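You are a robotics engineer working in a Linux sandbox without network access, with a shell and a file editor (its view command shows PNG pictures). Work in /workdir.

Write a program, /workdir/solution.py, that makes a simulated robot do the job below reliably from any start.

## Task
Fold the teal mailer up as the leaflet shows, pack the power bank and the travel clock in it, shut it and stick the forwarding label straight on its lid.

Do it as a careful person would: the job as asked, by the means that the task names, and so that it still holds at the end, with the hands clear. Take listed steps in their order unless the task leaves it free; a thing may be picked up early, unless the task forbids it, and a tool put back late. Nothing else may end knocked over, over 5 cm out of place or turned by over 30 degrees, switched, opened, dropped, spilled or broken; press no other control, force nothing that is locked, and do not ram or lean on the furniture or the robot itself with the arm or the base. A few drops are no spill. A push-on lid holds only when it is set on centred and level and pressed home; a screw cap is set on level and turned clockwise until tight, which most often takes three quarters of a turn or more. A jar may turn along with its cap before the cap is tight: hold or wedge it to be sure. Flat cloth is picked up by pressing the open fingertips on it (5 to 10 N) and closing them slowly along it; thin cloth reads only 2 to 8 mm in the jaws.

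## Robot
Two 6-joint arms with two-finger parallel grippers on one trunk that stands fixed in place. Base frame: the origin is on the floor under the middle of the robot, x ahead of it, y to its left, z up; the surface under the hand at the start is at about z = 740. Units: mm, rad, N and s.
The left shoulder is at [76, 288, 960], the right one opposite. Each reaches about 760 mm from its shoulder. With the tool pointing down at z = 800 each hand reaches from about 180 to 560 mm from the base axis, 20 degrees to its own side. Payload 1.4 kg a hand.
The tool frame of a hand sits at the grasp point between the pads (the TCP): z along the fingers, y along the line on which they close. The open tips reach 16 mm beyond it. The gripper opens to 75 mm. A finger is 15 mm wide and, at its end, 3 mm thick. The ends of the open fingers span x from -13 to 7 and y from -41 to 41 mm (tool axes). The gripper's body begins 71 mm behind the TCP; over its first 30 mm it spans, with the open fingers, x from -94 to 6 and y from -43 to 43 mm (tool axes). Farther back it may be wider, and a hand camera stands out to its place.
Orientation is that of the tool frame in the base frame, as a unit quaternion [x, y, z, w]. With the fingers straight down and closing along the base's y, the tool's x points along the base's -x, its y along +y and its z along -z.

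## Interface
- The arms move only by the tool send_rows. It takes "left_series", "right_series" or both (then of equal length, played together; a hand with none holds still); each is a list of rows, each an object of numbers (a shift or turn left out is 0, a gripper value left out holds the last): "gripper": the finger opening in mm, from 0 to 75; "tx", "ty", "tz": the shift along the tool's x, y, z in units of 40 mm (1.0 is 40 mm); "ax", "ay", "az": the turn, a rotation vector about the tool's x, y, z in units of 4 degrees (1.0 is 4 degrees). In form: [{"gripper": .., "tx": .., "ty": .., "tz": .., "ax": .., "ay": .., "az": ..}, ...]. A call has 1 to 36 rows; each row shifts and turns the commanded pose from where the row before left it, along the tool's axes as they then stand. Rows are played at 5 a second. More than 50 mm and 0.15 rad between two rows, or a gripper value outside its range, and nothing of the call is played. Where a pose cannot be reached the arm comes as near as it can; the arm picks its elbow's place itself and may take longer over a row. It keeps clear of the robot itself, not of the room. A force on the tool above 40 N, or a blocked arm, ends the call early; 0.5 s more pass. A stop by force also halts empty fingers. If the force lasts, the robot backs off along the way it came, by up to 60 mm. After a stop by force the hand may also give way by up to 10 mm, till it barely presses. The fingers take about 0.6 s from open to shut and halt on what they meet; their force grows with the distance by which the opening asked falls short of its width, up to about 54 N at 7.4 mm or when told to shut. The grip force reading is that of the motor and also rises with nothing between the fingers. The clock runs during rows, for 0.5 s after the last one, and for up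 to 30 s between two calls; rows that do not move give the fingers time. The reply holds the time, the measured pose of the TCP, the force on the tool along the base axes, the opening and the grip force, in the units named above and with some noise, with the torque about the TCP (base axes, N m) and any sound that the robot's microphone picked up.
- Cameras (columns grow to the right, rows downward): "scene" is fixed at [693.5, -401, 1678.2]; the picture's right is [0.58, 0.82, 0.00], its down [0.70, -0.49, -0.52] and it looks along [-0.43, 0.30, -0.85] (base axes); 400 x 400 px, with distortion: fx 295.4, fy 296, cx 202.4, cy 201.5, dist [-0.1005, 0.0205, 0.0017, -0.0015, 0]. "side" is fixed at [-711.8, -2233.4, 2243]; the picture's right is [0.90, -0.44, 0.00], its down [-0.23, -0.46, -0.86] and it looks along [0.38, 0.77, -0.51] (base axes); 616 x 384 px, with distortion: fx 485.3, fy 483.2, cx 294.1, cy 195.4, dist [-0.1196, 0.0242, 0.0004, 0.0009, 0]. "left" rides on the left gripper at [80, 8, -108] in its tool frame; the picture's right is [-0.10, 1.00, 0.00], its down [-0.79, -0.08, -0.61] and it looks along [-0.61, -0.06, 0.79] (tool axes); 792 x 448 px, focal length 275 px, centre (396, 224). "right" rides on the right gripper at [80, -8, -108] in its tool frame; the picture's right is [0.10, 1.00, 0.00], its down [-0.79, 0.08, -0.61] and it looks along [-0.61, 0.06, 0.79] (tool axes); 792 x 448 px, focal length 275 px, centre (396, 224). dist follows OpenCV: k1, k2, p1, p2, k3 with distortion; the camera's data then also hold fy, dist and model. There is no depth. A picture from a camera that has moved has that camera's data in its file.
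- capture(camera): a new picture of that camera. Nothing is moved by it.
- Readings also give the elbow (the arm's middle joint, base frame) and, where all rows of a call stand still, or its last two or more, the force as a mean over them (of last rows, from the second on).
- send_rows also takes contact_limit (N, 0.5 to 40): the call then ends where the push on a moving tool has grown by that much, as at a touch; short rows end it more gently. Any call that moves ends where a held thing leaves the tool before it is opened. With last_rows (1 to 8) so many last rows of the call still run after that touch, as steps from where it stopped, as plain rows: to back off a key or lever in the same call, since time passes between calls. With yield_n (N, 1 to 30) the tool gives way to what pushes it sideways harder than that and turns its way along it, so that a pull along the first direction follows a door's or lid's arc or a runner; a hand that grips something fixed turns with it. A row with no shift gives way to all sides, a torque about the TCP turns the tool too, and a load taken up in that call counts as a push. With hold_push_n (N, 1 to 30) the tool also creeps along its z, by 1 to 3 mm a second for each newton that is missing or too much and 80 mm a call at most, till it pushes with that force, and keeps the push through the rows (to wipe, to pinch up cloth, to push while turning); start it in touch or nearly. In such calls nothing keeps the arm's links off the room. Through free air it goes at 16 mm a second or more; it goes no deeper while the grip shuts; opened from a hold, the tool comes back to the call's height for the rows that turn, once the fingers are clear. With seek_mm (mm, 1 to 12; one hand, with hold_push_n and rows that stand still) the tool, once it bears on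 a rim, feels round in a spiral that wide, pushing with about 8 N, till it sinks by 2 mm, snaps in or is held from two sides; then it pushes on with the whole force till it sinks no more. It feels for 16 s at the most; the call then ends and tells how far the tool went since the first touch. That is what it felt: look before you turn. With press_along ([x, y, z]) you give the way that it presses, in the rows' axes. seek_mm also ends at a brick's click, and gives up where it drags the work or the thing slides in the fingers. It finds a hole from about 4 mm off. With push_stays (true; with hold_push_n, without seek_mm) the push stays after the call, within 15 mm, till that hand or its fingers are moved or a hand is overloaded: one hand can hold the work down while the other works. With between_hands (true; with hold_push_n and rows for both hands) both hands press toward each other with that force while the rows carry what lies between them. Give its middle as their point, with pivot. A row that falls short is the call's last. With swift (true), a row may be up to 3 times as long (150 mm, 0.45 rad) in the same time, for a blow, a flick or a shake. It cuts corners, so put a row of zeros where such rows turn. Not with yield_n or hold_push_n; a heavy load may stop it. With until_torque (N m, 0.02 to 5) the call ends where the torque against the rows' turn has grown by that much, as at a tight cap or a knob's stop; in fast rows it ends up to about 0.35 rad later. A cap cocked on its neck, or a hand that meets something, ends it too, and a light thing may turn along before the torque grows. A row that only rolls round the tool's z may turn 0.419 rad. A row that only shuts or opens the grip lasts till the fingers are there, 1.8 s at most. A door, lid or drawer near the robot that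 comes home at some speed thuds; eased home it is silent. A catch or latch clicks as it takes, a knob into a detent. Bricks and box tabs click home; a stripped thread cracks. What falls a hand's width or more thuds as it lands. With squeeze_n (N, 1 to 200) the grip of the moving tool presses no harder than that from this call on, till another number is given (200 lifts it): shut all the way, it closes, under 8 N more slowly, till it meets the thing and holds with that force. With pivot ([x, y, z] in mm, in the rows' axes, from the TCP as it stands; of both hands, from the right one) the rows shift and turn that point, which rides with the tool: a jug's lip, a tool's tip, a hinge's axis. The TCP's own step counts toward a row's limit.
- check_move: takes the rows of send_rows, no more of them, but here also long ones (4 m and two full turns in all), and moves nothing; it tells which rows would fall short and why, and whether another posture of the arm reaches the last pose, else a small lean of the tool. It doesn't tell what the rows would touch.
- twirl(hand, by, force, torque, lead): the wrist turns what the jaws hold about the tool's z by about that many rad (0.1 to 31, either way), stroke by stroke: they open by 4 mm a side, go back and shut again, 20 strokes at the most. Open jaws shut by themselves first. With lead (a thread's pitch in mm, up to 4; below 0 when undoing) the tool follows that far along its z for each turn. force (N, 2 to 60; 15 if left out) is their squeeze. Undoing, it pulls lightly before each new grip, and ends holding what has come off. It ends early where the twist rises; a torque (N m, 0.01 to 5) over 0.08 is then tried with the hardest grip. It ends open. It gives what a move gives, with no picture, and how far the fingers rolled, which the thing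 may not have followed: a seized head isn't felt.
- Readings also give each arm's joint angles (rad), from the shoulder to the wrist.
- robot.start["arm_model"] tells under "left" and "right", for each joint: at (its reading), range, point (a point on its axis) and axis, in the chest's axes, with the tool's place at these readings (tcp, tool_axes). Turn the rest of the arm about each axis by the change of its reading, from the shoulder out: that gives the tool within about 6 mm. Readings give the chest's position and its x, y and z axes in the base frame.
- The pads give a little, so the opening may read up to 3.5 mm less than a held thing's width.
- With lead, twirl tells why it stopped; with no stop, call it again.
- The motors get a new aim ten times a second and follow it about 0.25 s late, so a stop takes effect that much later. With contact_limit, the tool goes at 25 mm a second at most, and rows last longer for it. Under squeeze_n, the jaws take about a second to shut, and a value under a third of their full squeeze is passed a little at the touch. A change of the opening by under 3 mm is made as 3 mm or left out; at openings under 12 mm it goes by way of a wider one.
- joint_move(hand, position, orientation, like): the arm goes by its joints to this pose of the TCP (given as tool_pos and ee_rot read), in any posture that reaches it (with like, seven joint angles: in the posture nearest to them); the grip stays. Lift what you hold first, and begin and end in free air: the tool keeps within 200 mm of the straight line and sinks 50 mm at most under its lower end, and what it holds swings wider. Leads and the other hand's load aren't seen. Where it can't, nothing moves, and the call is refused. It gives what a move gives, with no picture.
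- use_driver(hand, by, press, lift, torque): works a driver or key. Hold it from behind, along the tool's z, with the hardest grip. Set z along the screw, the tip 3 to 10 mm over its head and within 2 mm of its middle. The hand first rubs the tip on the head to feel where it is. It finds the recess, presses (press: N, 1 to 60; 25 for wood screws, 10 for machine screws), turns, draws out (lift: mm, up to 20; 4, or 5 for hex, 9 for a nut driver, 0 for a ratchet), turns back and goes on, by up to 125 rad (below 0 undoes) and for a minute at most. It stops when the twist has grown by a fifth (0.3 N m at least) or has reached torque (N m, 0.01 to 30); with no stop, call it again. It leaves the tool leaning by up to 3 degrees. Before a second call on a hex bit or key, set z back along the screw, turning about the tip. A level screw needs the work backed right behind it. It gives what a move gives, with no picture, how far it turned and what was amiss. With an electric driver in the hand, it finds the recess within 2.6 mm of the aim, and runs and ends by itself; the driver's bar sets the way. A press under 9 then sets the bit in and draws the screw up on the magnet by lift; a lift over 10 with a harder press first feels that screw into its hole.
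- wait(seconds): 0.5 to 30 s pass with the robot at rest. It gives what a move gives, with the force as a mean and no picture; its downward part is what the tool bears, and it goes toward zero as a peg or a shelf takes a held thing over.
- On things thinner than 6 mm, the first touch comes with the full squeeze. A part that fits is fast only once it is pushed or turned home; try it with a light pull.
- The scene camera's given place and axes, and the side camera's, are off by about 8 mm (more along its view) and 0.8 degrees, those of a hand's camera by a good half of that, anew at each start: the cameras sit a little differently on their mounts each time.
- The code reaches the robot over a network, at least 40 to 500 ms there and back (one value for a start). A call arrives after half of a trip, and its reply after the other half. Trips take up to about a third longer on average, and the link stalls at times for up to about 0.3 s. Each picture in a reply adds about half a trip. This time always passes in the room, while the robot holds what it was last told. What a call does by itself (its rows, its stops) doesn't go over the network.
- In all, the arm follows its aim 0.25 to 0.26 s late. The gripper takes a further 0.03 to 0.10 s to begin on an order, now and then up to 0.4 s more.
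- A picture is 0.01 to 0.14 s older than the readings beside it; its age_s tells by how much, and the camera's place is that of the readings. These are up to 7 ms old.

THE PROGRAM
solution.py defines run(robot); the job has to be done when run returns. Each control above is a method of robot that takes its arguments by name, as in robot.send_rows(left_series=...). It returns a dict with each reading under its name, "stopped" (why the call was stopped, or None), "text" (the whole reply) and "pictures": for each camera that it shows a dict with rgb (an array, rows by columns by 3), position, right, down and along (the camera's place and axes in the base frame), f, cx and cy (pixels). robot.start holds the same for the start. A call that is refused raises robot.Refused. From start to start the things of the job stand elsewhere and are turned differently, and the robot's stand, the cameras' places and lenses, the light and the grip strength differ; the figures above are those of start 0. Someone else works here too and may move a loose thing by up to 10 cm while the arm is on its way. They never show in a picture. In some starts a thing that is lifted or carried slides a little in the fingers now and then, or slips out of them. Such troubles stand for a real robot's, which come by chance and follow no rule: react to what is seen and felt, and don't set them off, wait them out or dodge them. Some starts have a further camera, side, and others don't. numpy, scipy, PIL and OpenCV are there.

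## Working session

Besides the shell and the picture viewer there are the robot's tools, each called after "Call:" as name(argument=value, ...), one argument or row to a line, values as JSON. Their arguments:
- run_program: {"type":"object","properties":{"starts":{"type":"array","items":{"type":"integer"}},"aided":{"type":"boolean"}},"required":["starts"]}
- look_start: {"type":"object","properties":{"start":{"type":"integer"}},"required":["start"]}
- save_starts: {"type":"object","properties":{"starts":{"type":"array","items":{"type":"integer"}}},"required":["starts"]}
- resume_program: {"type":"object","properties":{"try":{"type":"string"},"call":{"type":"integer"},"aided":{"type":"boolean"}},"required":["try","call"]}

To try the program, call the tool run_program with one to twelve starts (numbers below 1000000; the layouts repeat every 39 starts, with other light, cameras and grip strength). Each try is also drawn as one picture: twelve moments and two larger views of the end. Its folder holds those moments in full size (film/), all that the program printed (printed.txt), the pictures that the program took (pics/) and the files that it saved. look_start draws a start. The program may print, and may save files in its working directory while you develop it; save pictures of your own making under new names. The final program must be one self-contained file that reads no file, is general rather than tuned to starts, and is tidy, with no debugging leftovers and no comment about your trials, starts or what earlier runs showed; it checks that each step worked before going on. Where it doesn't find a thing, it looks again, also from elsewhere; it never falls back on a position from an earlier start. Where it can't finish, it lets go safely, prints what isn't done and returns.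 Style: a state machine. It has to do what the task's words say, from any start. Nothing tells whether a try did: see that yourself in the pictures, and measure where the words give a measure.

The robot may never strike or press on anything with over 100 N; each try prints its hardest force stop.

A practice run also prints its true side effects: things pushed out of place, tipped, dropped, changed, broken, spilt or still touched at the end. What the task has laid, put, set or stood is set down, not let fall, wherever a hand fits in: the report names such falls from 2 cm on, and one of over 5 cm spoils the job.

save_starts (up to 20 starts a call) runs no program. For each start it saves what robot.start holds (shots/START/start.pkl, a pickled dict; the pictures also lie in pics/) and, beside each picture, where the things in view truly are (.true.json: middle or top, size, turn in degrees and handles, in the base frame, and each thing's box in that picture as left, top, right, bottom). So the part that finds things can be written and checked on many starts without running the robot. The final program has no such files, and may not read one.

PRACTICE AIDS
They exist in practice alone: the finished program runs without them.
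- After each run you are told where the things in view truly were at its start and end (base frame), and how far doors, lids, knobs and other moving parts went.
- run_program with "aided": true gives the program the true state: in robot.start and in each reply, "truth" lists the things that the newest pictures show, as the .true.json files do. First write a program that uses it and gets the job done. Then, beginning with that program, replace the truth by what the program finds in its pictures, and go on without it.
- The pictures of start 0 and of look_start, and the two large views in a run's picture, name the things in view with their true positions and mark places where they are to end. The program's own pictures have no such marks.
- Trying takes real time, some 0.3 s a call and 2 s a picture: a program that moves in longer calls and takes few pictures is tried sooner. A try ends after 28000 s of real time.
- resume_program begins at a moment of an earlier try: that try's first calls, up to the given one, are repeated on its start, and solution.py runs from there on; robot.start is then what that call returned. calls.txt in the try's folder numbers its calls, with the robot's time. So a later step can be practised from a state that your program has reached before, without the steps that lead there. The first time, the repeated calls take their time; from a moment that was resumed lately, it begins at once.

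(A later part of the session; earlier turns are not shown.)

```bash
cd /workdir; cat src/plan.py src/repertoire.py
```

```text
# ---------------------------------------------------------------- choosing strokes, places and routes

class Leg:
    """Part of a stroke: tool poses in the box frame, with the opening, push and mailer's shape at each.

    The mailer may be raised off the table for it, and the hand may be alone, the other having let go.
    """

    def __init__(self, poses, opening, shape, point=TIP_END, touches=(), press=0.0, way=-UP):
        self.poses, self.point = poses, np.reshape(point, (-1, 3))[0]
        count = poses.shape[:-2]
        self.openings, self.shape = np.broadcast_to(opening, count), shape
        self.touches = np.isin(BLANK.names, touches)
        self.forces = np.broadcast_to(press, count)[..., None] * way
        self.raised, self.alone = 0.0, False


class Family:
    """A kind of stroke: a function that gives its cost and named legs, and the values to try for its arguments."""

    def __init__(self, build, **values):
        self.build, self.names = build, list(values)
        self.rows = np.array(list(itertools.product(*values.values())), float)

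    def outline(self, shape):
        """The cost of each member, and the first and last poses of its legs."""
        cost, legs = self.build(shape, **{name: self.rows[:, [i]] for i, name in enumerate(self.names)})
        poses = [np.broadcast_to(leg.poses[..., [0, -1], :, :], (len(self.rows), 2, 4, 4)) for leg in legs.values()]
        return np.broadcast_to(cost, (len(self.rows), 1))[:, 0], np.concatenate(poses, 1)


class Stroke:
    """One member of a family, for one hand."""

    def __init__(self, family, row, hand, shape):
        self.family, self.row, self.hand = family, row, hand
        self.values = dict(zip(family.names, family.rows[row, :, None]))
        self.margin, self.balls = 0.0, None
        self.reshape(shape)

    def reshape(self, shape):
        cost, self.legs = self.family.build(shape, **self.values)
        self.cost = float(np.sum(cost))

    def shift(self, motion):
        for leg in self.legs.values():
            leg.poses = motion @ leg.poses

    def kept(self, *names):
        """Some of its values, for a stroke that goes on with the same grip."""
        return {name: self.values[name] for name in names}

    @property
    def key(self):
        return self.family, self.row, self.hand

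    def same(self, other):
        return other is not None and self.key == other.key

    @property
    def shapes(self):
        return np.concatenate([np.broadcast_to(leg.shape, (len(leg.poses), BLANK.count)) for leg in self.legs.values()])

    @property
    def shared(self):
        """The poses at which the other hand is still there."""
        return np.concatenate([[not leg.alone] * len(leg.poses) for leg in self.legs.values()])

    def gap_to(self, balls):
        return min(map(np.min, map(Bulk.between, balls, self.balls[:, self.shared])))

    @property
    def score(self):
        return worth_of(self.margin) - self.cost


def worth_of(margin):
    """What some room is worth: nothing more once it is ample, and a tight fit is a last resort."""
    return np.minimum(margin, Planner.AMPLE) + 3 * np.minimum(margin, 0)


def rim_at(places, shapes):
    """Points along the mailer's edges in all of some shapes, for each of some places."""
    rim = apply(BLANK.frames(shapes)[..., BLANK.owner[::4], :, :], BLANK.edge[::4]).reshape(-1, 3)
    boxes = box_at(places)
    return rim @ np.swapaxes(boxes[..., :3, :3], -1, -2) + boxes[..., None, :3, 3]


def thread(ends, nodes, gaps, length, berth):
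    """Corners of the shortest way between two ends, by way of some nodes, that keeps a berth where the ends allow."""
    end_gaps = gaps(ends)

    def clear(points):
        allowed = np.min([gap + 0.2 * length(points, end) for gap, end in zip(end_gaps, ends)], 0)
        return gaps(points) > np.minimum(berth, allowed) - 3
    if clear(np.linspace(*ends, int(length(*ends) / 14) + 3)).all():
        return ends
    nodes = np.r_[ends, nodes[clear(nodes)]]
    costs, checked = length(nodes[:, None], nodes) + 40, set()
    for _ in range(400):
        before = csgraph.dijkstra(csr_matrix(costs), indices=1, return_predecessors=True)[1]
        if before[0] < 0:
            break
        way = [0]
        while way[-1] != 1:
            way.append(before[way[-1]])
        for a, b in zip(way, way[1:]):
            if (a, b) not in checked and not clear(np.linspace(nodes[a], nodes[b], int(costs[a, b] / 14))).all():
                costs[a, b] = costs[b, a] = 0
                break
            checked.add((a, b))
        else:
            return nodes[way]
    return None


class Planner:
    """Knows what is in the way, and finds strokes, places and routes that keep clear of it."""
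    AMPLE, TIGHT, BERTH, APART = 14.0, -3.0, 28.0, 14.0
    SHIFTS = np.array(list(itertools.product(range(-90, 61, 30), range(-175, 141, 35), range(-36, 37, 12))), float)

    def __init__(self, arms, belief):
        self.arms, self.belief = arms, belief
        self.blocks, self.ignored, self.ground, self.failures = {}, set(), None, Counter()
        self.random = np.random.default_rng(0)

    @contextmanager
    def ignoring(self, names):
        before, self.ignored = self.ignored, self.ignored | set(names)
        try:
            yield
        finally:
            self.ignored = before

    def thing_gaps(self, points):
        gaps = self.ground.gaps(points) if self.ground else np.full(points.shape[:-1], np.inf)
        return np.min([gaps] + [block.gaps(points) for name, block in self.blocks.items() if name not in self.ignored], 0)

    def table_room(self, points):
        """How far points on the table are from the mailer, other things and the open edges."""
        card = BLANK.gaps(self.belief.box() @ BLANK.frames(self.belief.shape), points).min(0)
        return np.min([self.thing_gaps(points), self.ground.support(points), card], 0)

    def free_gaps(self, balls, panels):
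        """The least gap from an arm's balls to the table, the mailer and other things."""
        gaps = np.min([balls[..., 2] - TABLE_Z, BLANK.gaps(panels, balls).min(-2), self.thing_gaps(balls)], 0)
        return (gaps - Bulk.RADII).min(-1)

    def work_gaps(self, balls, card=np.inf):
        """Like free gaps, ball by ball, for a hand at work: the fingers' places are known best and need least room."""
        near = np.minimum(card, self.thing_gaps(balls) - Bulk.RADII)
        return np.minimum((near + 2) * Bulk.CARE, balls[..., 2] - TABLE_Z - Bulk.RADII + Bulk.AT_WORK)

    @staticmethod
    def body_gap(commanded):
        """The room left before the robot would refuse a command as too near its own stand."""
        return (STAND.gaps(commanded) - Bulk.RADII)[..., :Bulk.LOWER].min(-1) - 20

    def clearance(self, places, shapes):
        """The room that the mailer has at each of some places, in any of some shapes."""
        points = rim_at(places, shapes)
        gaps = np.minimum(self.thing_gaps(points), np.maximum(points[..., 0] - 110, 0) + STAND.gaps(points) / 4)
        return np.minimum(gaps.min(-1), self.ground.support(places) - 45)

    def rate(self, stroke, box):
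        """The least room that a stroke has, to things (mm) or to the joints' limits (degrees)."""
        arm, margins, swept = self.arms[stroke.hand], [], []
        for leg in stroke.legs.values():
            base, forces = frame(None, leg.raised * UP) @ box, rotate(box[:3, :3], leg.forces)
            q, spare = arm.model.solve(base @ leg.poses, exact=False)
            urged = q + arm.model.strain(q, forces, leg.point)
            balls, commanded = (Bulk.centres(links, leg.openings) for links in (arm.model.links(q), arm.chain.forward(urged)))
            card = BLANK.gaps(base @ BLANK.frames(leg.shape), balls) - Bulk.RADII
            card[:, leg.touches, :Bulk.FINGERS] = np.inf
            margins += [spare.min(), arm.model.spare(urged).min() + 4, self.work_gaps(balls, card.min(1)).min(),
                        self.body_gap(commanded).min(), 50 - np.degrees(np.abs(np.diff(q, axis=0)).max(initial=0)),
                        self.ground.support(balls[forces[:, 2] < -6, :Bulk.FINGERS:Bulk.FINGERS // 2]).min(initial=99)]
            swept.append([balls, commanded])
        stroke.margin, stroke.balls = min(margins), np.concatenate(swept, 1)
        stroke.cost += 3 * self.failures[stroke.key]
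        return stroke

    def strokes(self, families, box, shape, hands=HANDS, count=1, limit=80):
        """The best strokes of some families, the best first."""
        promising = []
        for family in families:
            cost, poses = family.outline(shape)
            for hand in hands:
                spare = self.arms[hand].model.solve(box @ poses, exact=False)[1].min(1)
                bound = np.minimum(spare, self.AMPLE) - cost
                promising += [(bound[row], family, row, hand) for row in np.flatnonzero(spare > 0)]
        promising.sort(key=lambda entry: -entry[0])
        found = []
        for bound, family, row, hand in promising[:limit]:
            if len(found) >= count and found[count - 1].score >= bound:
                break
            stroke = self.rate(Stroke(family, row, hand, shape), box)
            if stroke.margin > self.TIGHT:
                found = sorted(found + [stroke], key=lambda s: -s.score)
        return found[:count]

    def best(self, families, hand, planned=None):
        """The best stroke for a hand, where the mailer and the other hand are now."""
        box, shape = self.belief.box(), self.belief.shape
        found = self.strokes(families, box, shape, [hand], count=24, limit=150)
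        if planned:
            found.append(self.rate(Stroke(*planned.key, shape), box))
        for stroke in found:
            stroke.margin = min(stroke.margin, stroke.gap_to(self.arms[OTHER[hand]].balls) - self.APART / 2)
        return max((stroke for stroke in found if stroke.margin > self.TIGHT), key=lambda stroke: stroke.score, default=None)

    def pair(self, works, holds, box, shape, hand, kept=None):
        """The best stroke for a hand, with a hold for the other if any are named. Gives score, margin, stroke and hold."""
        best = -np.inf, 0, None, None
        workers = self.strokes(works, box, shape, [hand], count=6 if holds else 1)
        if not workers or not holds:
            return (workers[0].score, workers[0].margin, workers[0], None) if workers else best
        panels = box @ BLANK.frames(workers[0].shapes[workers[0].shared])
        for hold in self.strokes(holds, box, shape, [OTHER[hand]], count=30):
            pressed = hold.balls[:, -1]
            card = (BLANK.gaps(panels, pressed[0]) - Bulk.RADII + 2) * Bulk.CARE
            card[:, hold.legs['press'].touches, :Bulk.FINGERS] = np.inf
            for work in workers:
                margin = min(work.margin, hold.margin, card.min())
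                cost = work.cost + hold.cost - 3 * hold.same(kept)
                if worth_of(margin) - cost > best[0]:
                    margin = min(margin, work.gap_to(pressed) - self.APART)
                    if margin > self.TIGHT and worth_of(margin) - cost > best[0]:
                        best = worth_of(margin) - cost, margin, work, hold
        return best

    def station(self, fold, kept=None, loss=None):
        """A place for the mailer, at or near one of a fold's stations, with a stroke and a hold for it.

        The loss tells how much worse than need be a place is for the work that follows.
        """
        here, shape, options = self.belief.place, self.belief.shape, []
        for hand, *nominal in fold.stations:
            elsewhere = self.SHIFTS[~self.belief.lies_at(nominal + self.SHIFTS)]
            shifts = np.r_[[[*(here[:2] - nominal[:2]), wrap(here[2] - nominal[2])]], elsewhere]
            costs = np.linalg.norm(shifts / (30, 40, 10), axis=1) + (abs(shifts[0, 2]) / 60 + 1.5) * (np.arange(len(shifts)) > 0)
            roomy = self.clearance(nominal + shifts, shape) > 12
            options += [(cost, hand, place) for cost, place in zip(costs[roomy], (nominal + shifts)[roomy]) if cost < 8]
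        best, tried = (-np.inf, 0), 0
        for cost, hand, place in sorted(options, key=lambda option: option[0])[:150]:
            score, margin, work, hold = self.pair(fold.works, fold.holds, box_at(place), shape, hand, kept)
            if work and loss:
                lost = loss(place)
                score, margin = score - lost, min(margin, self.AMPLE - lost)
            if work and score - cost > best[0] and self.clearance(place, work.shapes) > 8:
                best = score - cost, margin, place, work, hold
            tried += best[1] > 0
            if best[1] >= fold.ample - 0.15 * tried and tried > 0:
                break
        if best[0] == -np.inf:
            raise NoRoom('there is no place with room for the next fold')
        return best[2:]

    def passage(self, goal):
        """Places by way of which the mailer can slide to a goal."""
        start, shape = self.belief.place, self.belief.shape
        short = wrap(goal[2] - start[2])

        def length(a, b):
            return np.linalg.norm((a - b) * (1, 1, 3.5), axis=-1)
        for berth, twist in itertools.product((15, 7, 0), (short, short - 360 * np.sign(short))):
            ends = np.array([start, (*goal[:2], start[2] + twist)])
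            nodes = self.random.uniform((260 + 4 * berth, -170, ends[:, 2].min() - 10), (490, 170, ends[:, 2].max() + 10), (250, 3))
            corners = thread(ends, nodes, lambda places: self.clearance(places, shape), length, berth)
            if corners is not None:
                return np.concatenate([np.linspace(a, b, int(length(a, b) / 20) + 2)[1:] for a, b in zip(corners, corners[1:])])
        raise Setback('the mailer has no free way')

    def reach(self, hold, places):
        """Along how many of some places a hold can take the mailer, with what margin, and the arm's balls on the way."""
        model, leg = self.arms[hold.hand].model, hold.legs['press']
        q, spare = model.solve(box_at(places) @ leg.poses[-1], exact=False)
        balls = Bulk.centres(model.links(q), leg.openings[-1])
        margins = np.min([spare, self.work_gaps(balls).min(-1), self.body_gap(balls) + 2 * leg.forces[-1, 2]], 0)
        count = np.argmax(np.r_[margins < 2, True])
        return count, margins[:count].min(initial=min(hold.margin, self.AMPLE)), balls

    def handle(self, families, places, wanted):
        """The hold that takes the mailer farthest along some places, and how many of them; wanted ones come first."""
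        best = -np.inf, None, 0
        for hold in self.strokes(families, self.belief.box(), self.belief.shape, count=60, limit=200):
            count, margin, _ = self.reach(hold, places)
            if count >= min(3, len(places)):
                score = 2 * count + 30 * (count == len(places)) + margin - hold.cost + 12 * sum(map(hold.same, wanted))
                best = max(best, (score, hold, count), key=lambda entry: entry[0])
        if best[1] is None:
            raise Setback('no hand can shift the mailer')
        return best[1:]

    def draggers(self, families, places, most=95.0):
        """Two fingertip holds, well apart, that take the flat mailer farthest along some places, and how many of them."""
        box, options = self.belief.box(), {hand: [] for hand in HANDS}
        overshot = places + 0.3 * (places - self.belief.place)
        for family, hand in itertools.product(families, HANDS):
            for hold in self.strokes([family], box, self.belief.shape, [hand], count=4, limit=8):
                leg = hold.legs['press']
                track = apply(np.r_[[box], box_at(places)], apply(leg.poses[-1], leg.point))
                way = np.cumsum(np.linalg.norm(np.diff(track, axis=0), axis=1))
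                count, margin, balls = self.reach(hold, overshot[(way < most) & (self.ground.support(track[1:]) > 15)])
                options[hand].append((count, margin - hold.cost, track[0], balls, hold))
        pairs = [(3 * min(a[0], b[0]) + min(a[1], b[1]) + 0.1 * min(np.linalg.norm(a[2] - b[2]), 260), a, b)
                 for a, b in itertools.product(*options.values()) if min(a[0], b[0]) and np.linalg.norm(a[2] - b[2]) > 170]
        for _, a, b in sorted(pairs, key=lambda pair: -pair[0])[:150]:
            count = min(a[0], b[0])
            if a[4].gap_to(b[4].balls[:, -1]) > 30 and min(Bulk.between(a[3][i], b[3][i]).min() for i in (count // 2, count - 1)) > 30:
                return (a[4], b[4]), count
        raise Setback('the hands cannot drag the mailer')

    def route(self, hand, goal, opening, load=None):
        """Joint angles by way of which the hand gets to a frame, clear of everything; load is points of what it holds."""
        arm, others = self.arms[hand], self.arms[OTHER[hand]].balls
        panels = self.belief.box() @ BLANK.frames(self.belief.shape)

        def gaps(q):
            links = arm.model.links(q)
            balls, commanded = Bulk.centres(links, opening), Bulk.centres(arm.chain.forward(q), opening)
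            arms = np.minimum(Bulk.between(balls, others[0]), Bulk.between(commanded, others[1])).min(-1)
            least = [self.free_gaps(balls, panels), arms, self.body_gap(commanded) + 14]
            if load is not None:
                points = apply(links[0][:, None], load)
                least += [BLANK.gaps(panels, points).min((1, 2)), self.thing_gaps(points).min(1), points[..., 2].min(1) - TABLE_Z]
            return np.min(least, 0)

        def length(a, b):
            return np.linalg.norm((a - b) * (400, 400, 330, 230, 180, 110), axis=-1)
        ends = np.array([arm.q, arm.joint_path(goal)])
        backed = [frame(None, up * UP) @ T @ frame(None, -back * UP) for T in (arm.tool, goal)
                  for back, up in ((40, 0), (90, 0), (0, 40), (0, 90), (60, 60), (30, 150))]
        backed, spare = arm.model.solve(np.array(backed), exact=False)
        for spread in (1, 1.6):
            about = ends[0] + self.random.uniform(-0.2, 1.2, (90, 1)) * (ends[1] - ends[0])
            about += spread * self.random.normal((0, -0.25, 0, -0.1, 0, 0), (0.3, 0.3, 0.25, 0.4, 0.3, 0.4), (90, 6))
            nodes = np.r_[backed[spare > 0], np.clip(about, *(arm.chain.limits + (0.15, -0.15)).T)]
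            corners = thread(ends, nodes, gaps, length, self.BERTH / spread)
            if corners is not None:
                return self.paced(corners, length)
        raise Setback(f'the {hand} hand has no free way')

    @staticmethod
    def paced(corners, length):
        """Rows along straight lines of joint angles, slow at the corners."""
        rows = []
        for a, b in zip(corners, corners[1:]):
            t = np.linspace(0, 1, int(length(a, b) / 32) + 3)[1:, None]
            rows.append(a + (b - a) * (t - 0.7 * np.sin(2 * np.pi * t) / (2 * np.pi)))
        return np.concatenate(rows)

    def views(self, hand, target, steepness=(30, 85), distance=(160, 290), count=24):
        """Some tool frames from which a hand's camera has a target in its clear half, each with its planned shot."""
        arm, other, draw = self.arms[hand], self.arms[OTHER[hand]].balls[0], self.random.uniform
        ahead = rotate(rot_z(draw(0, 360, 700)) @ rot_y(draw(*steepness, 700)), X)
        axes = pointing(ahead, self.random.normal(size=(700, 3))) @ rot_x(draw(-24, -8, 700)) @ rot_y(draw(-25, 25, 700))
        tools = frame(axes, target - draw(*distance, (700, 1)) * ahead) @ inverse(arm.model.mount)
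        q, spare = arm.model.solve(tools, exact=False)
        tools, q = tools[spare > 8][:5 * count], q[spare > 8][:5 * count]
        balls = Bulk.centres(arm.model.links(q), WIDE)
        gaps = [self.free_gaps(balls, self.belief.box() @ BLANK.frames(self.belief.shape)),
                Bulk.between(balls, other).min(-1) - 15, self.body_gap(balls)]
        return [(tools[i], Shot(arm, q[i], [balls[i], other])) for i in np.flatnonzero(np.min(gaps, 0) > 25)[:count]]


# ---------------------------------------------------------------- the folds: strokes, holds and stations

class Fold:
    """Strokes for one piece of work, holds for the other hand, stations (hand, x, y, yaw), and the room that will do."""

    def __init__(self, works, holds, *stations, ample=9.0):
        self.works, self.holds, self.stations, self.ample = works, holds, stations, ample


def station(end, x, y, yaw):
    """A station for the right hand at the R end, or its mirror image for the left hand at the L end."""
    return ('right', x, y, yaw) if end == 'R' else ('left', x, -y, -180 - yaw)


BOTH, ROUND = (1, -1), range(0, 360, 30)
FLAT = ['floor'] + [name + end for name in ('outer', 'top', 'inner') for end in SIGN]
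FIRST_EAR, BACK_EAR, FLAT_PLACE = 'front_earL', 'back_earR', (400, -40, -119)
UPRIGHT = 88.5

DRAGS = [Family(press_stroke(BLANK.names, push=6.0), x=[x], y=[y], facing=ROUND, lean=(5, 20))
         for x, y in ((-180, 0), (-120, 0), (-45, 0), (45, 0), (120, 0), (180, 0), (0, -20), (-40, 90), (40, 90), (-45, 175), (45, 175), (0, 245))]
FLAP_HOLD = [Family(press_stroke(FLAT, opening=50.0, push=10.0), x=(80, 120), y=[0], facing=ROUND, lean=(10, 25))]
FRONT_CLAMP = [Family(clamp_stroke('front', 7.0, UPRIGHT), side=BOTH, lean=(0, 15, 30, 42), along=(-40, -22, 22, 40))]
SIDE_CLAMP = {end: [Family(clamp_stroke('outer' + end, 9.0), side=BOTH, lean=(15, 30, 45, 55), along=(-20, 0, 20))] for end in SIGN}
TRAY_CLAMP = FRONT_CLAMP + SIDE_CLAMP['R'] + SIDE_CLAMP['L']

RAISE_EAR = Fold([Family(pinch_stroke(FIRST_EAR), side=BOTH, lean=(0, 10, 20), along=[78])], [], ('left', *FLAT_PLACE))
RAISE_FRONT = Fold([Family(wall_stroke(FIRST_EAR, 104, 52), side=[1], lean=[40], along=[98], slope=[45], middle=[0], last=[0])],
                   FLAP_HOLD, ('left', *FLAT_PLACE))
FOLD_FRONT = Fold([Family(flap_stroke('front'), side=[1], lean=(20, 30, 40, 50), along=(-50, -25, 25, 50))], [], ('right', *FLAT_PLACE), ample=7)
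RAISE_BACK, FOLD_BACK = (Fold([Family(wall_stroke(BACK_EAR, *angles, aloft=True), side=[-1], lean=range(-38, -13, 6), along=[100], slope=[50],
                                      middle=[0], last=[-25])], FRONT_CLAMP, ('right', 430, 10, -123), ample=4.5) for angles in ((108, 52), (156, 92)))
NUDGE = Fold([Family(nudge_stroke(end), lean=(20, 35, 50, 60), slope=(50, 65, 80, 90), twist=ROUND) for end in SIGN], FRONT_CLAMP,
             *(station(end, 420, 20, yaw) for end in SIGN for yaw in (-90, -120)), ample=6)
FOLD_EAR, FLATTEN, ROLL, CURL = {}, {}, {}, {}
for END, S in SIGN.items():
    FOLD_EAR['back_ear' + END] = Fold(
        [Family(poke_stroke('back_ear' + END, 160, sink=0.5), up=[S], along=(76 * S, 82 * S), lean=(35, 45, 55), twist=ROUND,
                first=(-20, -5, 10), last=(15, 30))], FRONT_CLAMP, station(END, 420, 20, -122), ample=4.5)
    FOLD_EAR['front_ear' + END] = Fold(
        [Family(poke_stroke('front_ear' + END, 156), up=BOTH, along=[-90 * S], lean=(20, 32, 45, 58), twist=ROUND,
                first=(-35, -20, -5), last=(15, 30, 45))], FRONT_CLAMP, station(END, 420, 20, -106))
    FLATTEN[END] = Fold([Family(poke_stroke('wing' + END, -14, rest=0), up=BOTH, along=[178 * S], lean=(0, 20, 40), twist=ROUND,
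                                first=(35, 55, 75), last=[130])], FRONT_CLAMP, station(END, 420, 20, -90))
    ROLL[END] = Fold([Family(roll_stroke(END), side=BOTH, lean=(10, 20, 30), along=(-15, 0, 15))], FRONT_CLAMP, station(END, 420, 20, -90))
    CURL[END] = Fold([Family(curl_stroke('wing' + END), side=BOTH, lean=(-50, -35, -20, 0, 20, 35, 50), along=[165 * S],
                             first=(-35, -20, 0), last=(0, 12))], SIDE_CLAMP['L' if END == 'R' else 'R'], station(END, 430, 0, -130), ample=4.5)
BEND_TUCK = Fold([Family(tuck_stroke(), side=BOTH, lean=range(-45, 46, 15), along=(-25, 0, 25), slope=(3, 15, 30), back=(10, 20, 30, 40))],
                 TRAY_CLAMP, station('L', 430, 10, -133), station('R', 430, 10, -133))
SHUTTING_PLACE = 'right', 420, -30, -130
SHUT = Fold([Family(close_stroke(), side=BOTH, lean=range(-30, 31, 15), along=(-25, 0, 25))], [], SHUTTING_PLACE)
PRESS_LID = Fold([Family(press_stroke(BLANK.names, WALL, 40.0, 12.0), x=[0], y=[-38], facing=ROUND, lean=(0, 15, 30))], [], SHUTTING_PLACE)

SLOT, PACKING_PLACE, PACKING_LEANS = 28.5, ('right', 420, 20, -92), (30, 35)
LEVEL_GRIP = dict(facing=BOTH, tilt=(0, 5, -5), skew=(0, 10, -10), along=[0])
ANY_GRIP = dict(facing=BOTH, lean=(-10, 10, 25, 35, 45), tilt=(0, 5, -5, 10, -10), skew=(0, 10, -10, 18, -18), along=(0, 15, -15))
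PARKING = np.array(list(itertools.product(range(290, 531, 40), range(-520, -279, 30), [TABLE_Z])))

LABEL_HOLD = 'side', 'lean', 'along'
LABEL_GRIP = dict(side=BOTH, lean=range(-60, 61, 10), slope=(25, 35, 45, 55, 62, 68, 73), along=(42, -42))
PIN, *DABS = ([Family(press_stroke(BLANK.names, WALL), x=[LABEL_PLACE[0, 3] + x], y=[LABEL_PLACE[1, 3] + y], facing=ROUND, lean=(0, 15, 30, 45))]
              for x, y in ((0, 12), (0, -24), (-40, -24), (40, -24), (40, 24), (-40, 24)))
```

```bash
cd /workdir; cat src/strokes.py
```

```text
# ---------------------------------------------------------------- strokes
#
# Most strokes are laid out in a crease's frame: x out along the unfolded panel, y along the crease, z the way
# it folds. The fingers close across the crease. 'side' is the end of the crease that the camera faces, 'lean'
# tilts the hand toward its camera, 'roll' tilts it the way the panel folds.

LYING = 25.0


def length_of(name):
    return {'outer': WALL, 'front': FRONT_END - FLOOR_Y, 'tuck': TUCK_END - TUCK_Y}.get(name.rstrip('RL'), 50.6)


def side_panels(end):
    return [name + end for name in ('outer', 'top', 'inner', 'front_ear', 'back_ear')]


def across(side, lean, roll):
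    return rot_y(-roll) @ pointing(-UP, vectors(0, side, 0)) @ rot_y(-lean)


def fingertip(lean, offset=0.0):
    """The tool point that touches first when the hand leans; offset picks a finger."""
    return vectors(np.clip(0.4 * lean, -4, 4), offset, 16)


def pinch_stroke(name, push=12.0, gap=6.0):
    """One fingertip bears on the card behind a crease and slides up to it; the other rolls the flap up by its edge."""
    length, touches = length_of(name), (name, BLANK.names[BLANK.parent[BLANK.index[name]]])

    def build(shape, side, lean, along):
        crease, start = BLANK.crease(name, shape), shape[BLANK.index[name]]
        caught = length * sin(start) + CARD / 2

        def leg(rolls, heights, opening, press=0.0, inward=0.0, free=0.0):
            rolls, span = np.asarray(rolls, float), np.maximum(opening, length - 2)
            angles = np.degrees(np.arcsin(np.minimum((span * sin(rolls) + caught * cos(rolls)) / length, 0.95)))
            inner = length * cos(angles) + caught * sin(rolls) - (span - free) * cos(rolls)
            poses = crease @ placed(across(side, lean, rolls), vectors(inner, along, heights), fingertip(lean, -side * span / 2))
            return Leg(poses, opening, BLANK.changed(shape, **{name: angles}), fingertip(lean, -side * 28), touches,
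                       push * np.asarray(press), -UP - inward * crease[:3, 0])
        rolls = np.array([0, 3, 7, 11, 15, 19, 24, 30, 36, 42]) * (1 - start / 80)
        return 0.05 * np.abs(lean - 10), {
            'near': leg(-2.4, [55, 9], WIDE, free=gap),
            'press': leg(-2.4, [5, 1, -2, -2, 0, 0, 0], WIDE, [0, 0, 0, 0, 0.3, 0.65, 1], free=gap),
            'shut': leg([-2.4], 0, WIDE - gap - 3, 1, 0.15),
            'roll': leg(rolls, 0, np.maximum(63 - 3 * np.arange(10), 45), 1, 0.15),
            'open': leg([20, 13], 0, np.array([55, WIDE]), 0.7, free=np.array([0, gap])),
            'leave': leg([13, 8], [25, 60], WIDE, free=gap)}
    return build


def press_stroke(touches, height=0.0, opening=0.0, push=8.0):
    """The fingertips press down on level card."""
    def build(shape, x, y, facing, lean):
        def leg(heights, press=0.0):
            poses = placed(rot_z(facing) @ across(1, lean, 0), vectors(x, y, height + heights), fingertip(lean))
            return Leg(poses, opening, shape, fingertip(lean), touches, press)
        return 0.04 * np.abs(lean - 10), {
            'near': leg(np.array([50, 10])),
            'press': leg(np.array([4, 1, -1, -1, 0, 0, 0, 0]), push * np.array([0, 0, 0, 0.15, 0.3, 0.55, 0.8, 1]))}
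    return build


def held(name, lean, side, along, depth, angles):
    """The tool's frame, in a crease's frame, with a flap between its fingers."""
    reach = length_of(name) - depth
    return placed(across(side, lean, angles - 90), vectors(reach * cos(angles), along, reach * sin(angles)), fingertip(lean))


def bite_legs(name, shape, side, lean, along, slope, aloft=False):
    """The fingers come down a slope, one under a raised flap and one over it, and shut. Also gives their depth."""
    length, crease, start = length_of(name), BLANK.crease(name, shape), shape[BLANK.index[name]]
    R, point = across(side, lean, slope - 90), fingertip(lean)
    depth = 22.0 if aloft else np.minimum(24, (length * sin(start) - 7.5) / sin(slope))
    opening = 54.0 if aloft else 36.0
    aside = opening / 2 - (27 if name == 'tuck' else 6 if aloft else np.clip((start - 10) / 4, 2, 16))
    u = length * cos(start) - depth * cos(slope) - aside * sin(slope)
    z = length * sin(start) - depth * sin(slope) + aside * cos(slope)
    way, depth = np.array([60, 34]), np.minimum(depth + 5 * (not aloft), 24)
    outside = (u + way * cos(slope), z + way * sin(slope)) if start > 30 or aloft else (u + 26, z + np.array([40, 0]))
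    return depth, {
        'near': Leg(crease @ placed(R, vectors(outside[0], along, outside[1]), point), opening, shape),
        'in': Leg(crease @ placed(R, vectors(u, along, z), point), opening, shape, touches=(name,)),
        'shut': Leg(crease @ held(name, lean, side, along, depth, slope), 0.0, shape, touches=(name,))}


def wall_stroke(ear, end=156, rest=92, aloft=False, push=16):
    """A hand takes an ear by its faces, and by it folds the ear's wall right over and back upright."""
    wall = ear.split('_')[0]

    def build(shape, side, lean, along, slope, middle, last):
        depth, legs = bite_legs(ear, shape, side, lean, along, slope, aloft)

        def leg(angles, opening=0.0, back=0.0, press=0.0):
            bends = middle + np.where(angles < 90, slope - middle, 1.1 * (middle - last)) * cos(angles)
            poses = BLANK.crease(ear, BLANK.changed(shape, **{wall: angles})) @ held(ear, lean, side, along, depth, bends)
            part = Leg(backed(poses, back), opening, BLANK.changed(shape, **{wall: angles, ear: bends}),
                       touches=(ear, 'wing' + ear[-1]), press=press)
            part.alone = True
            return part
        start = shape[BLANK.index[wall]]
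        for part in legs.values():
            part.raised = 16.0 * (aloft and start < 30)
        legs.update(over=leg(np.linspace(start + 14, end - 12, 10), press=np.linspace(1, 4, 10)),
                    iron=leg(np.full(3, end), press=push * np.array([0.5, 0.8, 1])),
                    back=leg(np.linspace(end - 16, rest, 4), press=np.linspace(5, 1, 4)),
                    leave=leg(np.array([rest, rest]), 36.0, [15, 50]))
        return 0.08 * np.abs(slope - 35) + 0.05 * np.abs(last) + 0.05 * aloft * np.abs(lean + 26), legs
    return build


def flap_stroke(name, end=154, push=16):
    """A hand takes a raised flap by its faces, folds it right over and brings it back upright."""
    def build(shape, side, lean, along):
        start = shape[BLANK.index[name]]
        depth, legs = bite_legs(name, shape, side, lean, along, start)

        def leg(angles, opening=0.0, back=0.0, press=0.0):
            poses = BLANK.crease(name, shape) @ held(name, lean, side, along, depth, angles)
            return Leg(backed(poses, back), opening,
                       BLANK.changed(shape, **{name: angles}), touches=(name,), press=press)
        legs.update(over=leg(np.linspace(start + 24, end - 10, 6), press=np.linspace(1, 4, 6)),
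                    iron=leg(np.full(3, end), press=push * np.array([0.5, 0.8, 1])),
                    back=leg(np.linspace(end - 16, 92, 4), press=np.linspace(5, 1, 4)),
                    leave=leg(np.array([90, 90]), 36.0, [15, 50]))
        return 0.05 * np.abs(lean), legs
    return build


def clamp_stroke(name, push, upright=None):
    """A hand takes a standing wall, or a rolled side, by its faces, and bears down on it."""
    layers, touches = (3.4, side_panels(name[-1])) if name.startswith('outer') else (0.0, (name,))

    def build(shape, side, lean, along):
        crease, start = BLANK.crease(name, shape) @ frame(None, (-layers, 0, 0)), shape[BLANK.index[name]]

        def leg(angle, back, opening, press=0.0):
            poses = backed(crease @ held(name, lean, side, along, 24, angle), back)
            return Leg(poses, opening, BLANK.changed(shape, **{name: angle}), touches=touches, press=press)
        return 0.05 * np.abs(lean - 10), {
            'near': leg(start, [70, 42], 30.0), 'in': leg(start, [0], 30.0), 'press': leg(upright or start, [0], 0.0, push)}
    return build


def poke_stroke(name, end, rest=78, sink=0.0, radius=37.0):
    """The shut fingertips push a flap to an end angle, and let it come back to rest."""
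    point, sense = np.array([0, 0, 12.0]), np.sign(end - rest)

    def build(shape, up, along, lean, twist, first, last):
        crease, start = BLANK.crease(name, shape), shape[BLANK.index[name]]

        def leg(angles, gap, press=0.0, back=0.0):
            slopes, aside = first + (last - first) * np.clip(angles / 130, 0, 1), sense * gap
            R = across(up, lean, slopes - 90) @ rot_z(twist)
            place = vectors(radius * cos(angles) + aside * sin(angles), along, radius * sin(angles) - aside * cos(angles))
            way = rotate(crease[:3, :3], vectors(-sin(angles), 0, cos(angles))) - sink * np.clip(angles / 45 - 1.5, 0, 1)[:, None] * UP
            poses = backed(crease @ placed(R, place, point), back)
            return Leg(poses, 0.0, BLANK.changed(shape, **{name: angles}), point, (name,) * int(np.min(gap) < 10), press, way)
        over, back = np.linspace(start, end, 9), np.linspace(0.78 * end + 0.22 * rest, rest, 4)
        return 0.05 * np.abs(first + 35) + 0.04 * np.abs(last - 45) + 0.06 * np.abs(lean - 35), {
            'near': leg(np.array([start, start]), np.array([24, 22]), back=[45, 0]),
            'over': leg(over, 6, np.clip((over - start) / 25, 0, 1)),
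            'back': leg(back, 6, (back - rest) / 70),
            'leave': leg(np.array([rest, rest]), 9, back=[5, 55])}
    return build


def roll_stroke(end, moment=160.0):
    """One fingertip rolls a side up and over while the other backs its outer wall.

    Then the two shut on it and the hand rocks inward, which drags the inner wall down till its tabs go home.
    """
    panels = side_panels(end)[:3]

    def build(shape, side, lean, along):
        crease, shape = BLANK.crease(panels[0], shape), BLANK.changed(shape, front=88.0, back=88.0)
        start = [shape[BLANK.index[name]] for name in panels]

        def leg(angles, load=0.0, drag=0.0, gap=3.0, back=0.0):
            outer, top, inner = np.minimum(np.maximum(angles, start), (90, 90, 180)).T
            inner = np.minimum(inner, 254 - outer - top)
            flap = outer + top + inner
            radius = np.interp(flap, [42, 104, 150, 215, 254], [44, 36, 33, 33, 44])
            slopes = np.interp(flap, [50, 100, 150, 205, 242], [35, 58, 58, 70, 90])
            u = WALL * cos(outer) + 7 * cos(outer + top) + radius * cos(flap) + gap * sin(flap)
            z = WALL * sin(outer) + 7 * sin(outer + top) + radius * sin(flap) - gap * cos(flap)
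            backing = (3 + gap - u * sin(outer) + z * cos(outer)) / cos(outer - slopes)
            opening = np.where(flap > 140, np.minimum(backing, WIDE), np.clip(z - 25, 4, 50))
            poses = crease @ placed(across(side, lean, slopes - 90), vectors(u, along, z), fingertip(lean, -side * opening / 2))
            lever = np.where(top > 25, radius + 7 * (inner < 20), np.hypot(u, z))
            way = vectors(-sin(flap) * (flap < 180), 0, cos(flap)) + drag * vectors(cos(flap), 0, sin(flap))
            return Leg(backed(poses, back), opening, BLANK.changed(shape, **dict(zip(panels, (outer, top, inner)))),
                       fingertip(lean), panels, load * moment / lever, rotate(crease[:3, :3], way))

        def rock(angles, opening, press=0.0, lever=0.0, back=0.0):
            middle, astride = vectors(-3.5, 0, 40), placed(across(side, lean, 0), vectors(-3.5, along, 16), fingertip(lean))
            poses = crease @ placed(rot_y(-np.array(angles, float)), middle, middle) @ astride
            rolled = BLANK.changed(shape, **dict.fromkeys(panels, 90.0))
            part = Leg(backed(poses, back), opening, rolled, fingertip(lean, -side * lever), side_panels(end), press)
            part.alone = True
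            return part
        rise = [(12, 0, 0), (24, 0, 0), (38, 2, 2), (52, 4, 4), (66, 6, 6), (80, 7, 6), (90, 8, 6), (90, 30, 8)]
        return 0.06 * np.abs(lean - 20), {
            'near': leg([(5, 0, 0)] * 2, gap=3 if sum(start) < LYING else 12, back=[70, 30]),
            'up': leg(rise, load=1) if sum(start) < 140 else leg(rise, gap=12),
            'over': leg([(90, 50, 10), (90, 70, 12), (90, 88, 16), (90, 90, 32)], load=1),
            'down': leg([(90, 90, 48), (90, 90, 62), (90, 90, 74)], load=1, drag=1),
            'wide': rock([10], 28.0), 'level': rock([2], 0.0, 10.0, 30), 'seat': rock([6, 11, 16], 0.0, 15.0, 80),
            'ease': rock([4], 0.0), 'loose': rock([0], 24.0), 'leave': rock([0, 0], 30.0, back=[0, 75])}
    return build


def nudge_stroke(end, radius=125.0, upright=104.0):
    """The shut fingertips push the back wall upright, from behind a wing."""
    point, s = np.array([0, 0, 12.0]), 1 if end == 'R' else -1

    def build(shape, lean, slope, twist):
        crease, start = BLANK.crease('back', shape), shape[BLANK.index['back']]

        def leg(angles, gap, back=0.0):
            angles = np.asarray(angles, float)
            place = vectors(radius * cos(angles) + gap * sin(angles), -s * 108, radius * sin(angles) - gap * cos(angles))
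            poses = crease @ placed(across(-s, lean, slope - 90) @ rot_z(twist), place, point)
            return Leg(backed(poses, back), 0.0, BLANK.changed(shape, back=angles),
                       point, ('wing' + end,))
        return 0.05 * np.abs(slope - 50), {
            'near': leg([start, start], 20, [50, 0]), 'push': leg(np.linspace(start, upright, 4), 6),
            'leave': leg([84, 84], 20, [0, 50])}
    return build


def thing_stroke(pose, half, slack=20.0):
    """A hand takes a flat thing across its width, or sets it down; the pose is that of its underside."""
    def build(shape, facing, lean, tilt, skew, along):
        R = rot_z(skew) @ rot_y(tilt) @ across(facing, lean, 0)
        opening = np.minimum(2 * half[0] + slack + 0.8 * np.abs(skew), WIDE)
        grip = pose @ placed(R, vectors(0, along - 4 * facing * sin(lean), 3.5 + (half[0] + 6) * np.abs(sin(tilt))), fingertip(lean))

        def leg(heights, press=0.0):
            return Leg(frame(None, np.reshape(heights, (-1, 1)) * UP) @ grip, opening, shape, fingertip(lean), ('floor',), press)
        return 0.05 * np.abs(lean - 25) + 0.6 * np.abs(tilt) + 0.3 * np.abs(skew) + 0.1 * np.abs(along), {
            'near': leg([85, 30]), 'in': leg([10, 7, 4, 2, 0], np.array([0, 0, 0, 0, 1]))}
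    return build


def tuck_stroke(end=110.0):
    """A hand takes the tuck flap by its faces and folds it forward while the lid leans back."""
    def build(shape, side, lean, along, slope, back):
        depth, legs = bite_legs('tuck', shape, side, lean, along, slope, aloft=True)

        def leg(lids, tucks, opening=0.0, away=0.0, press=0.0):
            both = BLANK.changed(shape, lid=lids, tuck=tucks)
            poses = BLANK.crease('tuck', both) @ held('tuck', lean, side, along, depth, tucks)
            return Leg(backed(poses, away), opening, both, touches=('tuck',), press=press)
        t = np.linspace(0.25, 1, 4)
        legs.update(over=leg(-back * t, slope + (end - slope) * t, press=5),
                    back=leg(-back * (1 - t), end * (1 - 0.45 * t), press=4 * (1 - t)),
                    leave=leg(0 * back, np.full(2, 0.55 * end), 36.0, [15, 50]))
        return 0.05 * np.abs(lean) + 0.2 * back, legs
    return build


def curl_stroke(name, radius=36.0, push=4.0, rest=90):
    """One fingertip rolls a flap over; the other gets behind the panel that bears it, and the two shut on both."""
    touches = (name, 'lid', 'tuck')

    def build(shape, side, lean, along, first, last):
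        crease, start = BLANK.crease(name, shape), shape[BLANK.index[name]]

        def leg(angles, gap, press=0.0, back=0.0):
            angles = np.asarray(angles, float)
            slopes = first + (last - first) * np.clip(angles / 130, 0, 1)
            reach, give = np.interp(angles, [20, 80], [radius + 4, radius]), np.interp(angles, [0, 25, 80, 115], [0, 10, 10, 0])
            u, z = reach * cos(angles) + gap * sin(angles), reach * sin(angles) - gap * cos(angles) + give * (gap < 10)
            opening = np.interp(angles, [95, 140, 180], [radius + 22, radius * sin(140) + 6, 0]) + 4 * (angles > 165)
            poses = crease @ placed(across(side, lean, slopes - 90), vectors(u, along, z), fingertip(lean, -side * opening / 2))
            way = rotate(crease[:3, :3], vectors(-sin(angles), 0, cos(angles) * (angles < 90)))
            return Leg(backed(poses, back), opening, BLANK.changed(shape, **{name: angles}),
                       fingertip(lean), touches, press, way)
        over, back = np.linspace(start, 145, 8), np.linspace(150, rest, 4)
        return 0.05 * np.abs(first + 20) + 0.2 * np.abs(last) + 0.04 * np.abs(np.abs(lean) - 30), {
            'near': leg([start, start], np.array([20, 14]), back=[45, 0]),
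            'over': leg(over, 3, push * np.clip((over - start) / 25, 0, 1)),
            'shut': leg([160, 172], 2),
            'back': leg(back, 3, push * (back - rest) / 70),
            'leave': leg([rest, rest], 14, back=[5, 55])}
    return build


def close_stroke(bend=117.0, radius=37.0, behind=50.0):
    """One finger bends the tuck in and the other lowers the lid, till the tuck is behind the front wall; then it presses."""
    chord = radius * cos(bend) + CARD / 2 * sin(bend) + behind, radius * sin(bend) + CARD / 2 * (1 - cos(bend))
    span, pitch = np.hypot(*chord), np.degrees(np.arctan2(*chord))

    def build(shape, side, lean, along):
        def leg(lids, tucks, pitches, opening, place, finger, inward=0.0, down=0.0, back=0.0):
            lids, tucks = np.broadcast_arrays(np.asarray(lids, float), np.asarray(tucks, float))
            both, opening = BLANK.changed(shape, lid=lids, tuck=tucks), np.asarray(opening, float)
            R, crease = across(side, lean, -90 - np.asarray(pitches)), BLANK.crease('tuck', both)
            poses = crease @ placed(R, vectors(place[0], along, place[1]), fingertip(lean, finger * side * opening / 2))
            way = rotate(crease[..., :3, :3], vectors(-np.asarray(inward), 0, down))
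            return Leg(backed(poses, back), opening, both, fingertip(lean), ('lid', 'tuck'), 1.0, way)

        def on_tuck(lids, tucks, gap=CARD / 2, **rest):
            tucks = np.asarray(tucks, float)
            place = radius * cos(tucks) + gap * sin(tucks), radius * sin(tucks) - gap * cos(tucks)
            opening = span + 0.45 * (bend - np.maximum(tucks, 92))
            return leg(lids, tucks, np.interp(tucks, [45, 100], [0, pitch]), opening, place, -1, **rest)

        def on_lid(lids, pitches, opening, **rest):
            return leg(lids, 90.0, pitches, opening, (-behind, -CARD / 2), 1, **rest)
        lid, tuck = shape[BLANK.index['lid']], shape[BLANK.index['tuck']]
        return 0.05 * np.abs(lean) + 0.05 * np.abs(along), {
            'near': on_tuck(lid, [tuck, tuck], np.array([14, 10]), back=[50, 0]),
            'over': on_tuck(lid + np.linspace(0, 12, 5), np.linspace(tuck, 96, 5), inward=[0, 1.5, 3.5, 5, 5], down=[0, 0.5, 0.5, 0, -0.5]),
            'shut': on_tuck(lid + 14, [(96 + bend) / 2, bend], inward=4.5),
            'swing': on_tuck(np.linspace(lid + 14, 50, 4)[1:], np.full(3, bend), inward=[4, 3.5, 3], down=1.2),
            'lower': on_tuck([56, 63, 69], np.full(3, bend), inward=3, down=1.2),
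            'press': on_lid([71, 74, 82, 92, 92], [58, 72, 80, 80, 80], [span, span + 6, 72, 72, 72], inward=[1.5, 0, 0, 0, 0], down=[3, 3.5, 4, 5, 8]),
            'leave': on_lid([90, 90], 80, 72, back=[12, 70])}
    return build


LABEL = np.array([35.0, 50.0])
LABEL_BITE, OVERHANG = 17.0, 24.0
LID_TOP, FEEDER_TOP = WALL + CARD / 2, TABLE_Z + 75
LABEL_PLACE = frame(rot_z(-90), (17.0, 1.0, LID_TOP))


def label_grip(side, lean, slope, place):
    return placed(across(side, lean, slope - 90), place, fingertip(lean))


def peel_stroke(edge):
    """The fingers bend the label's overhang up between them and peel it off; edge is the feeder's, x pointing off it."""
    def build(shape, side, lean, slope, along):
        def leg(slopes, out, opening, up=0.0, pull=0.0):
            poses = edge @ label_grip(side, lean, slopes, vectors(out * cos(slopes), along, out * sin(slopes) + up))
            return Leg(poses, opening, shape, fingertip(lean), press=pull, way=edge[:3, :3] @ vectors(cos(70), 0, sin(70)))
        bends, steep = slope * np.array([1, 0.8, 0.55, 0]), np.maximum(slope, [40, 55, 55])
        depths, gaps = np.minimum(OVERHANG * cos(bends) - 11, OVERHANG - LABEL_BITE), 2 * OVERHANG * sin(bends)
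        return 0.15 * np.abs(slope - 25) + 0.12 * np.abs(lean), {
            'near': leg(slope, np.array([70, 36]), gaps[..., :1] + 22),
            'in': leg(slope, depths[..., :1], gaps[..., :1] + 22),
            'shut': leg(slope, depths, gaps),
            'peel': leg(steep, OVERHANG - LABEL_BITE, 0.0, pull=np.array([3, 5, 6])),
            'lift': leg(steep[..., -1:], np.array([17, 24, 34, 42]), 0.0, np.array([11, 30, 47, 65]), np.array([5, 4, 2, 0]))}
    return build


def lay_stroke(shape, side, lean, slope, along):
    """A hand lays the label on the lid, its drooping far corner first, and draws its finger out from under it."""
    def leg(heights, opening, out=0.0):
        slack = np.minimum(heights, 50) ** 2 / 170 * (opening == 0)
        place = vectors(LABEL[0] - LABEL_BITE + out - 0.9 * slack, along - 0.44 * np.sign(along) * slack, heights)
        return Leg(LABEL_PLACE @ label_grip(side, lean, slope, place), opening, shape, fingertip(lean), BLANK.names)
    return 0.3 * (slope - 20), {
        'near': leg(np.array([90, 72]), 0.0),
        'down': leg(np.array([58, 46, 34, 20, 5.5]), 0.0),
        'out': leg(np.array([7, 7, 12, 45]), 10.0, np.array([2, 20, 45, 60]))}
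```

```bash
cd /workdir; cat src/motion.py
```

```text
# ---------------------------------------------------------------- moving the arms

TIP_END = np.array([0.0, 0.0, 16.0])
WIDE = 75.0


class Arm:
    """One arm: its readings, the pose last commanded, and commands that make up for the joints' friction."""

    def __init__(self, hand, start):
        self.hand = hand
        chest = frame(orthonormal(np.array(start['chest axes']).T), start['chest position'])
        self.chain = Chain(start['arm_model'][hand], chest, SIDE[hand])
        self.model, self.lens = ArmModel(self.chain), Lens(start['pictures'][hand])
        self.read(start)
        self.resync()
        self.opening = min(self.width, WIDE)

    def read(self, reply):
        position, orientation, angles = (reply[f'{self.hand}_{name}'] for name in ('tool_pos', 'ee_rot', 'joint angles'))
        self.posture = dict(position=position, orientation=orientation, like=angles)
        self.stated = frame(Rotation.from_quat(orientation).as_matrix(), position)
        self.q = self.chain.refine(self.stated, np.array(angles)[JOINTS])
        self.friction = self.model.friction(self.q)
        self.width = reply[self.hand + '_grip_width']
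        self.force = np.array(reply[self.hand + '_contact_force'])

    def resync(self):
        self.command, self.q_command = self.stated.copy(), self.q.copy()

    @property
    def lean(self):
        """Which way each joint is being urged, from -1 to 1."""
        return np.clip((self.q_command - self.q) / self.friction, -1, 1)

    @property
    def tool(self):
        return self.model.links(self.q, self.lean)[0]

    @property
    def balls(self):
        """The arm where it is, and where the robot takes its command to put it."""
        return np.array([Bulk.centres(links, self.width)
                         for links in (self.model.links(self.q), self.chain.forward(self.q_command))])

    def joint_path(self, frames):
        path, margin = self.model.solve(frames)
        if margin.min() < -4:
            raise Setback(f'the {self.hand} arm cannot reach that far')
        return path

    def commands(self, path, forces=None, point=TIP_END):
        """Commands that lead each joint by its friction along a path, and bear with forces at a tool point."""
        lead, last, out = self.lean * self.friction, self.q, []
        for q, friction in zip(path, self.model.friction(path)):
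            lead = np.clip(lead + 12 * (q - last), -friction, friction)
            out.append(q + lead)
            last = q
        return np.array(out) + (0 if forces is None else self.model.strain(path, forces, point))

    def even(self, commands, openings):
        """Commands with their openings, and steps put in wherever one would be too long for a row."""
        commands = np.clip(commands, *(self.chain.limits + (0.004, -0.004)).T)
        openings = np.broadcast_to(self.opening if openings is None else openings, len(commands))
        joints = np.r_[[self.q_command], commands]
        frames, out = self.chain.forward(joints)[0], []
        for i, opening in enumerate(openings):
            distance, angle = apart(frames[i], frames[i + 1])
            count = int(np.ceil(max(distance / 44, angle / 7.6, 1e-6)))
            out += [(q, opening) for q in np.linspace(joints[i], joints[i + 1], count + 1)[1:]]
        return out

    def rows(self, steps):
        rows = []
        for q, opening in steps:
            T = self.chain.forward(q)[0]
            step = inverse(self.command) @ T
            values = np.r_[step[:3, 3] / 40, np.degrees(rot_log(step[:3, :3])) / 4]
            rows.append(dict(zip(('tx', 'ty', 'tz', 'ax', 'ay', 'az'), map(float, values))))
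            if opening != self.opening:
                rows[-1]['gripper'] = self.opening = float(np.clip(opening, 0, WIDE))
            self.command, self.q_command = T, q
        return rows


class Rig:
    """Both arms and the robot that plays their rows."""

    def __init__(self, robot):
        self.robot, self.clicks = robot, 0
        self.arms = {hand: Arm(hand, robot.start) for hand in HANDS}

    def take_in(self, reply):
        self.clicks += sum(line.count('click') for line in reply['text'].splitlines() if 'heard' in line)
        for arm in self.arms.values():
            arm.read(reply)

    def play(self, moves, rest=0, **options):
        """Play commands and openings, given per hand. It goes on after a mere slip in the fingers."""
        steps = {hand: self.arms[hand].even(*move) for hand, move in moves.items()}
        length = max(map(len, steps.values())) + rest
        steps = {hand: some + [some[-1]] * (length - len(some)) for hand, some in steps.items()}
        for first in range(0, length, 36):
            series = {hand + '_series': self.arms[hand].rows(some[first:first + 36]) for hand, some in steps.items()}
            reply = self.robot.send_rows(**series, **options)
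            self.take_in(reply)
            if reply['stopped']:
                left = {hand: ([arm.q_command], None) for hand, arm in self.arms.items()}
                for arm in self.arms.values():
                    arm.resync()
                slip = re.search(r'row (\d+).*left the tool', reply['text'])
                if not slip:
                    raise Setback(f"a move ended early: {reply['stopped']}")
                first = min(first + int(slip[1]), length - 1)
                left.update({hand: tuple(zip(*some[first:])) for hand, some in steps.items()})
                return self.play(left, **options)
            if 'short by' in reply['text']:
                for hand in steps:
                    self.stay(hand)
                if any(len(commands) > 1 for commands, _ in moves.values()):
                    raise Setback('a move fell short')

    def stay(self, hand):
        """Command an arm to where it is, so that its command is known again."""
        self.arms[hand].resync()
        self.take_in(self.robot.joint_move(hand=hand, **self.arms[hand].posture))

    def along(self, hand, goals, openings=None, forces=None, point=TIP_END, step=15.0, angle=5.0):
        """Commands and openings for a path through goals; openings and forces are given at the goals."""
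        arm = self.arms[hand]
        goals = np.reshape(goals, (-1, 4, 4))
        pieces = [densify(a, [b], step, angle, point) for a, b in zip([arm.tool, *goals], goals)]
        ends = np.cumsum([len(piece) for piece in pieces]) - 1
        rows = np.arange(ends[-1] + 1)
        if openings is not None:
            openings = np.interp(rows, ends, np.broadcast_to(openings, len(goals)))
        if forces is not None:
            forces = np.array([np.interp(rows, ends, part) for part in np.broadcast_to(forces, (len(goals), 3)).T]).T
        return arm.commands(arm.joint_path(np.concatenate(pieces)), forces, point), openings

    def move(self, hand, goals, openings=None, forces=None, point=TIP_END, step=15.0, angle=5.0, **options):
        self.play({hand: self.along(hand, goals, openings, forces, point, step, angle)}, **options)

    def grip(self, hand, opening, rest=2, **options):
        """Work the fingers alone."""
        self.play({hand: ([self.arms[hand].q_command], opening)}, rest, **options)

    def pause(self, seconds):
        self.take_in(self.robot.wait(seconds=seconds))

    def settle(self, hand, goal, point=TIP_END, tolerance=1.2):
        """Work off what the soft joints leave between the tool and its goal."""
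        arm = self.arms[hand]
        for _ in range(3):
            distance = apart(arm.tool, goal, point)[0]
            if distance < tolerance:
                break
            if distance > 16:
                raise Setback(f'something is in the way of the {hand} hand')
            error = arm.joint_path(goal) - arm.q
            urge, need = arm.q_command - arm.q, np.sign(error) * arm.friction
            slipping = np.sign(error) * (urge - need) > -0.3 * arm.friction
            urge = np.where(np.abs(error) > np.radians(0.08), np.where(slipping, urge, need) + error, urge)
            self.play({hand: ([arm.q + urge], None)}, rest=2)

    def shot(self, hand):
        picture = self.robot.capture(camera=hand)['pictures'][hand]
        image = cv2.GaussianBlur(np.ascontiguousarray(picture['rgb'][..., :3]), (0, 0), 0.7)
        return Shot(self.arms[hand], self.arms[hand].q, [arm.balls[0] for arm in self.arms.values()], image)
```

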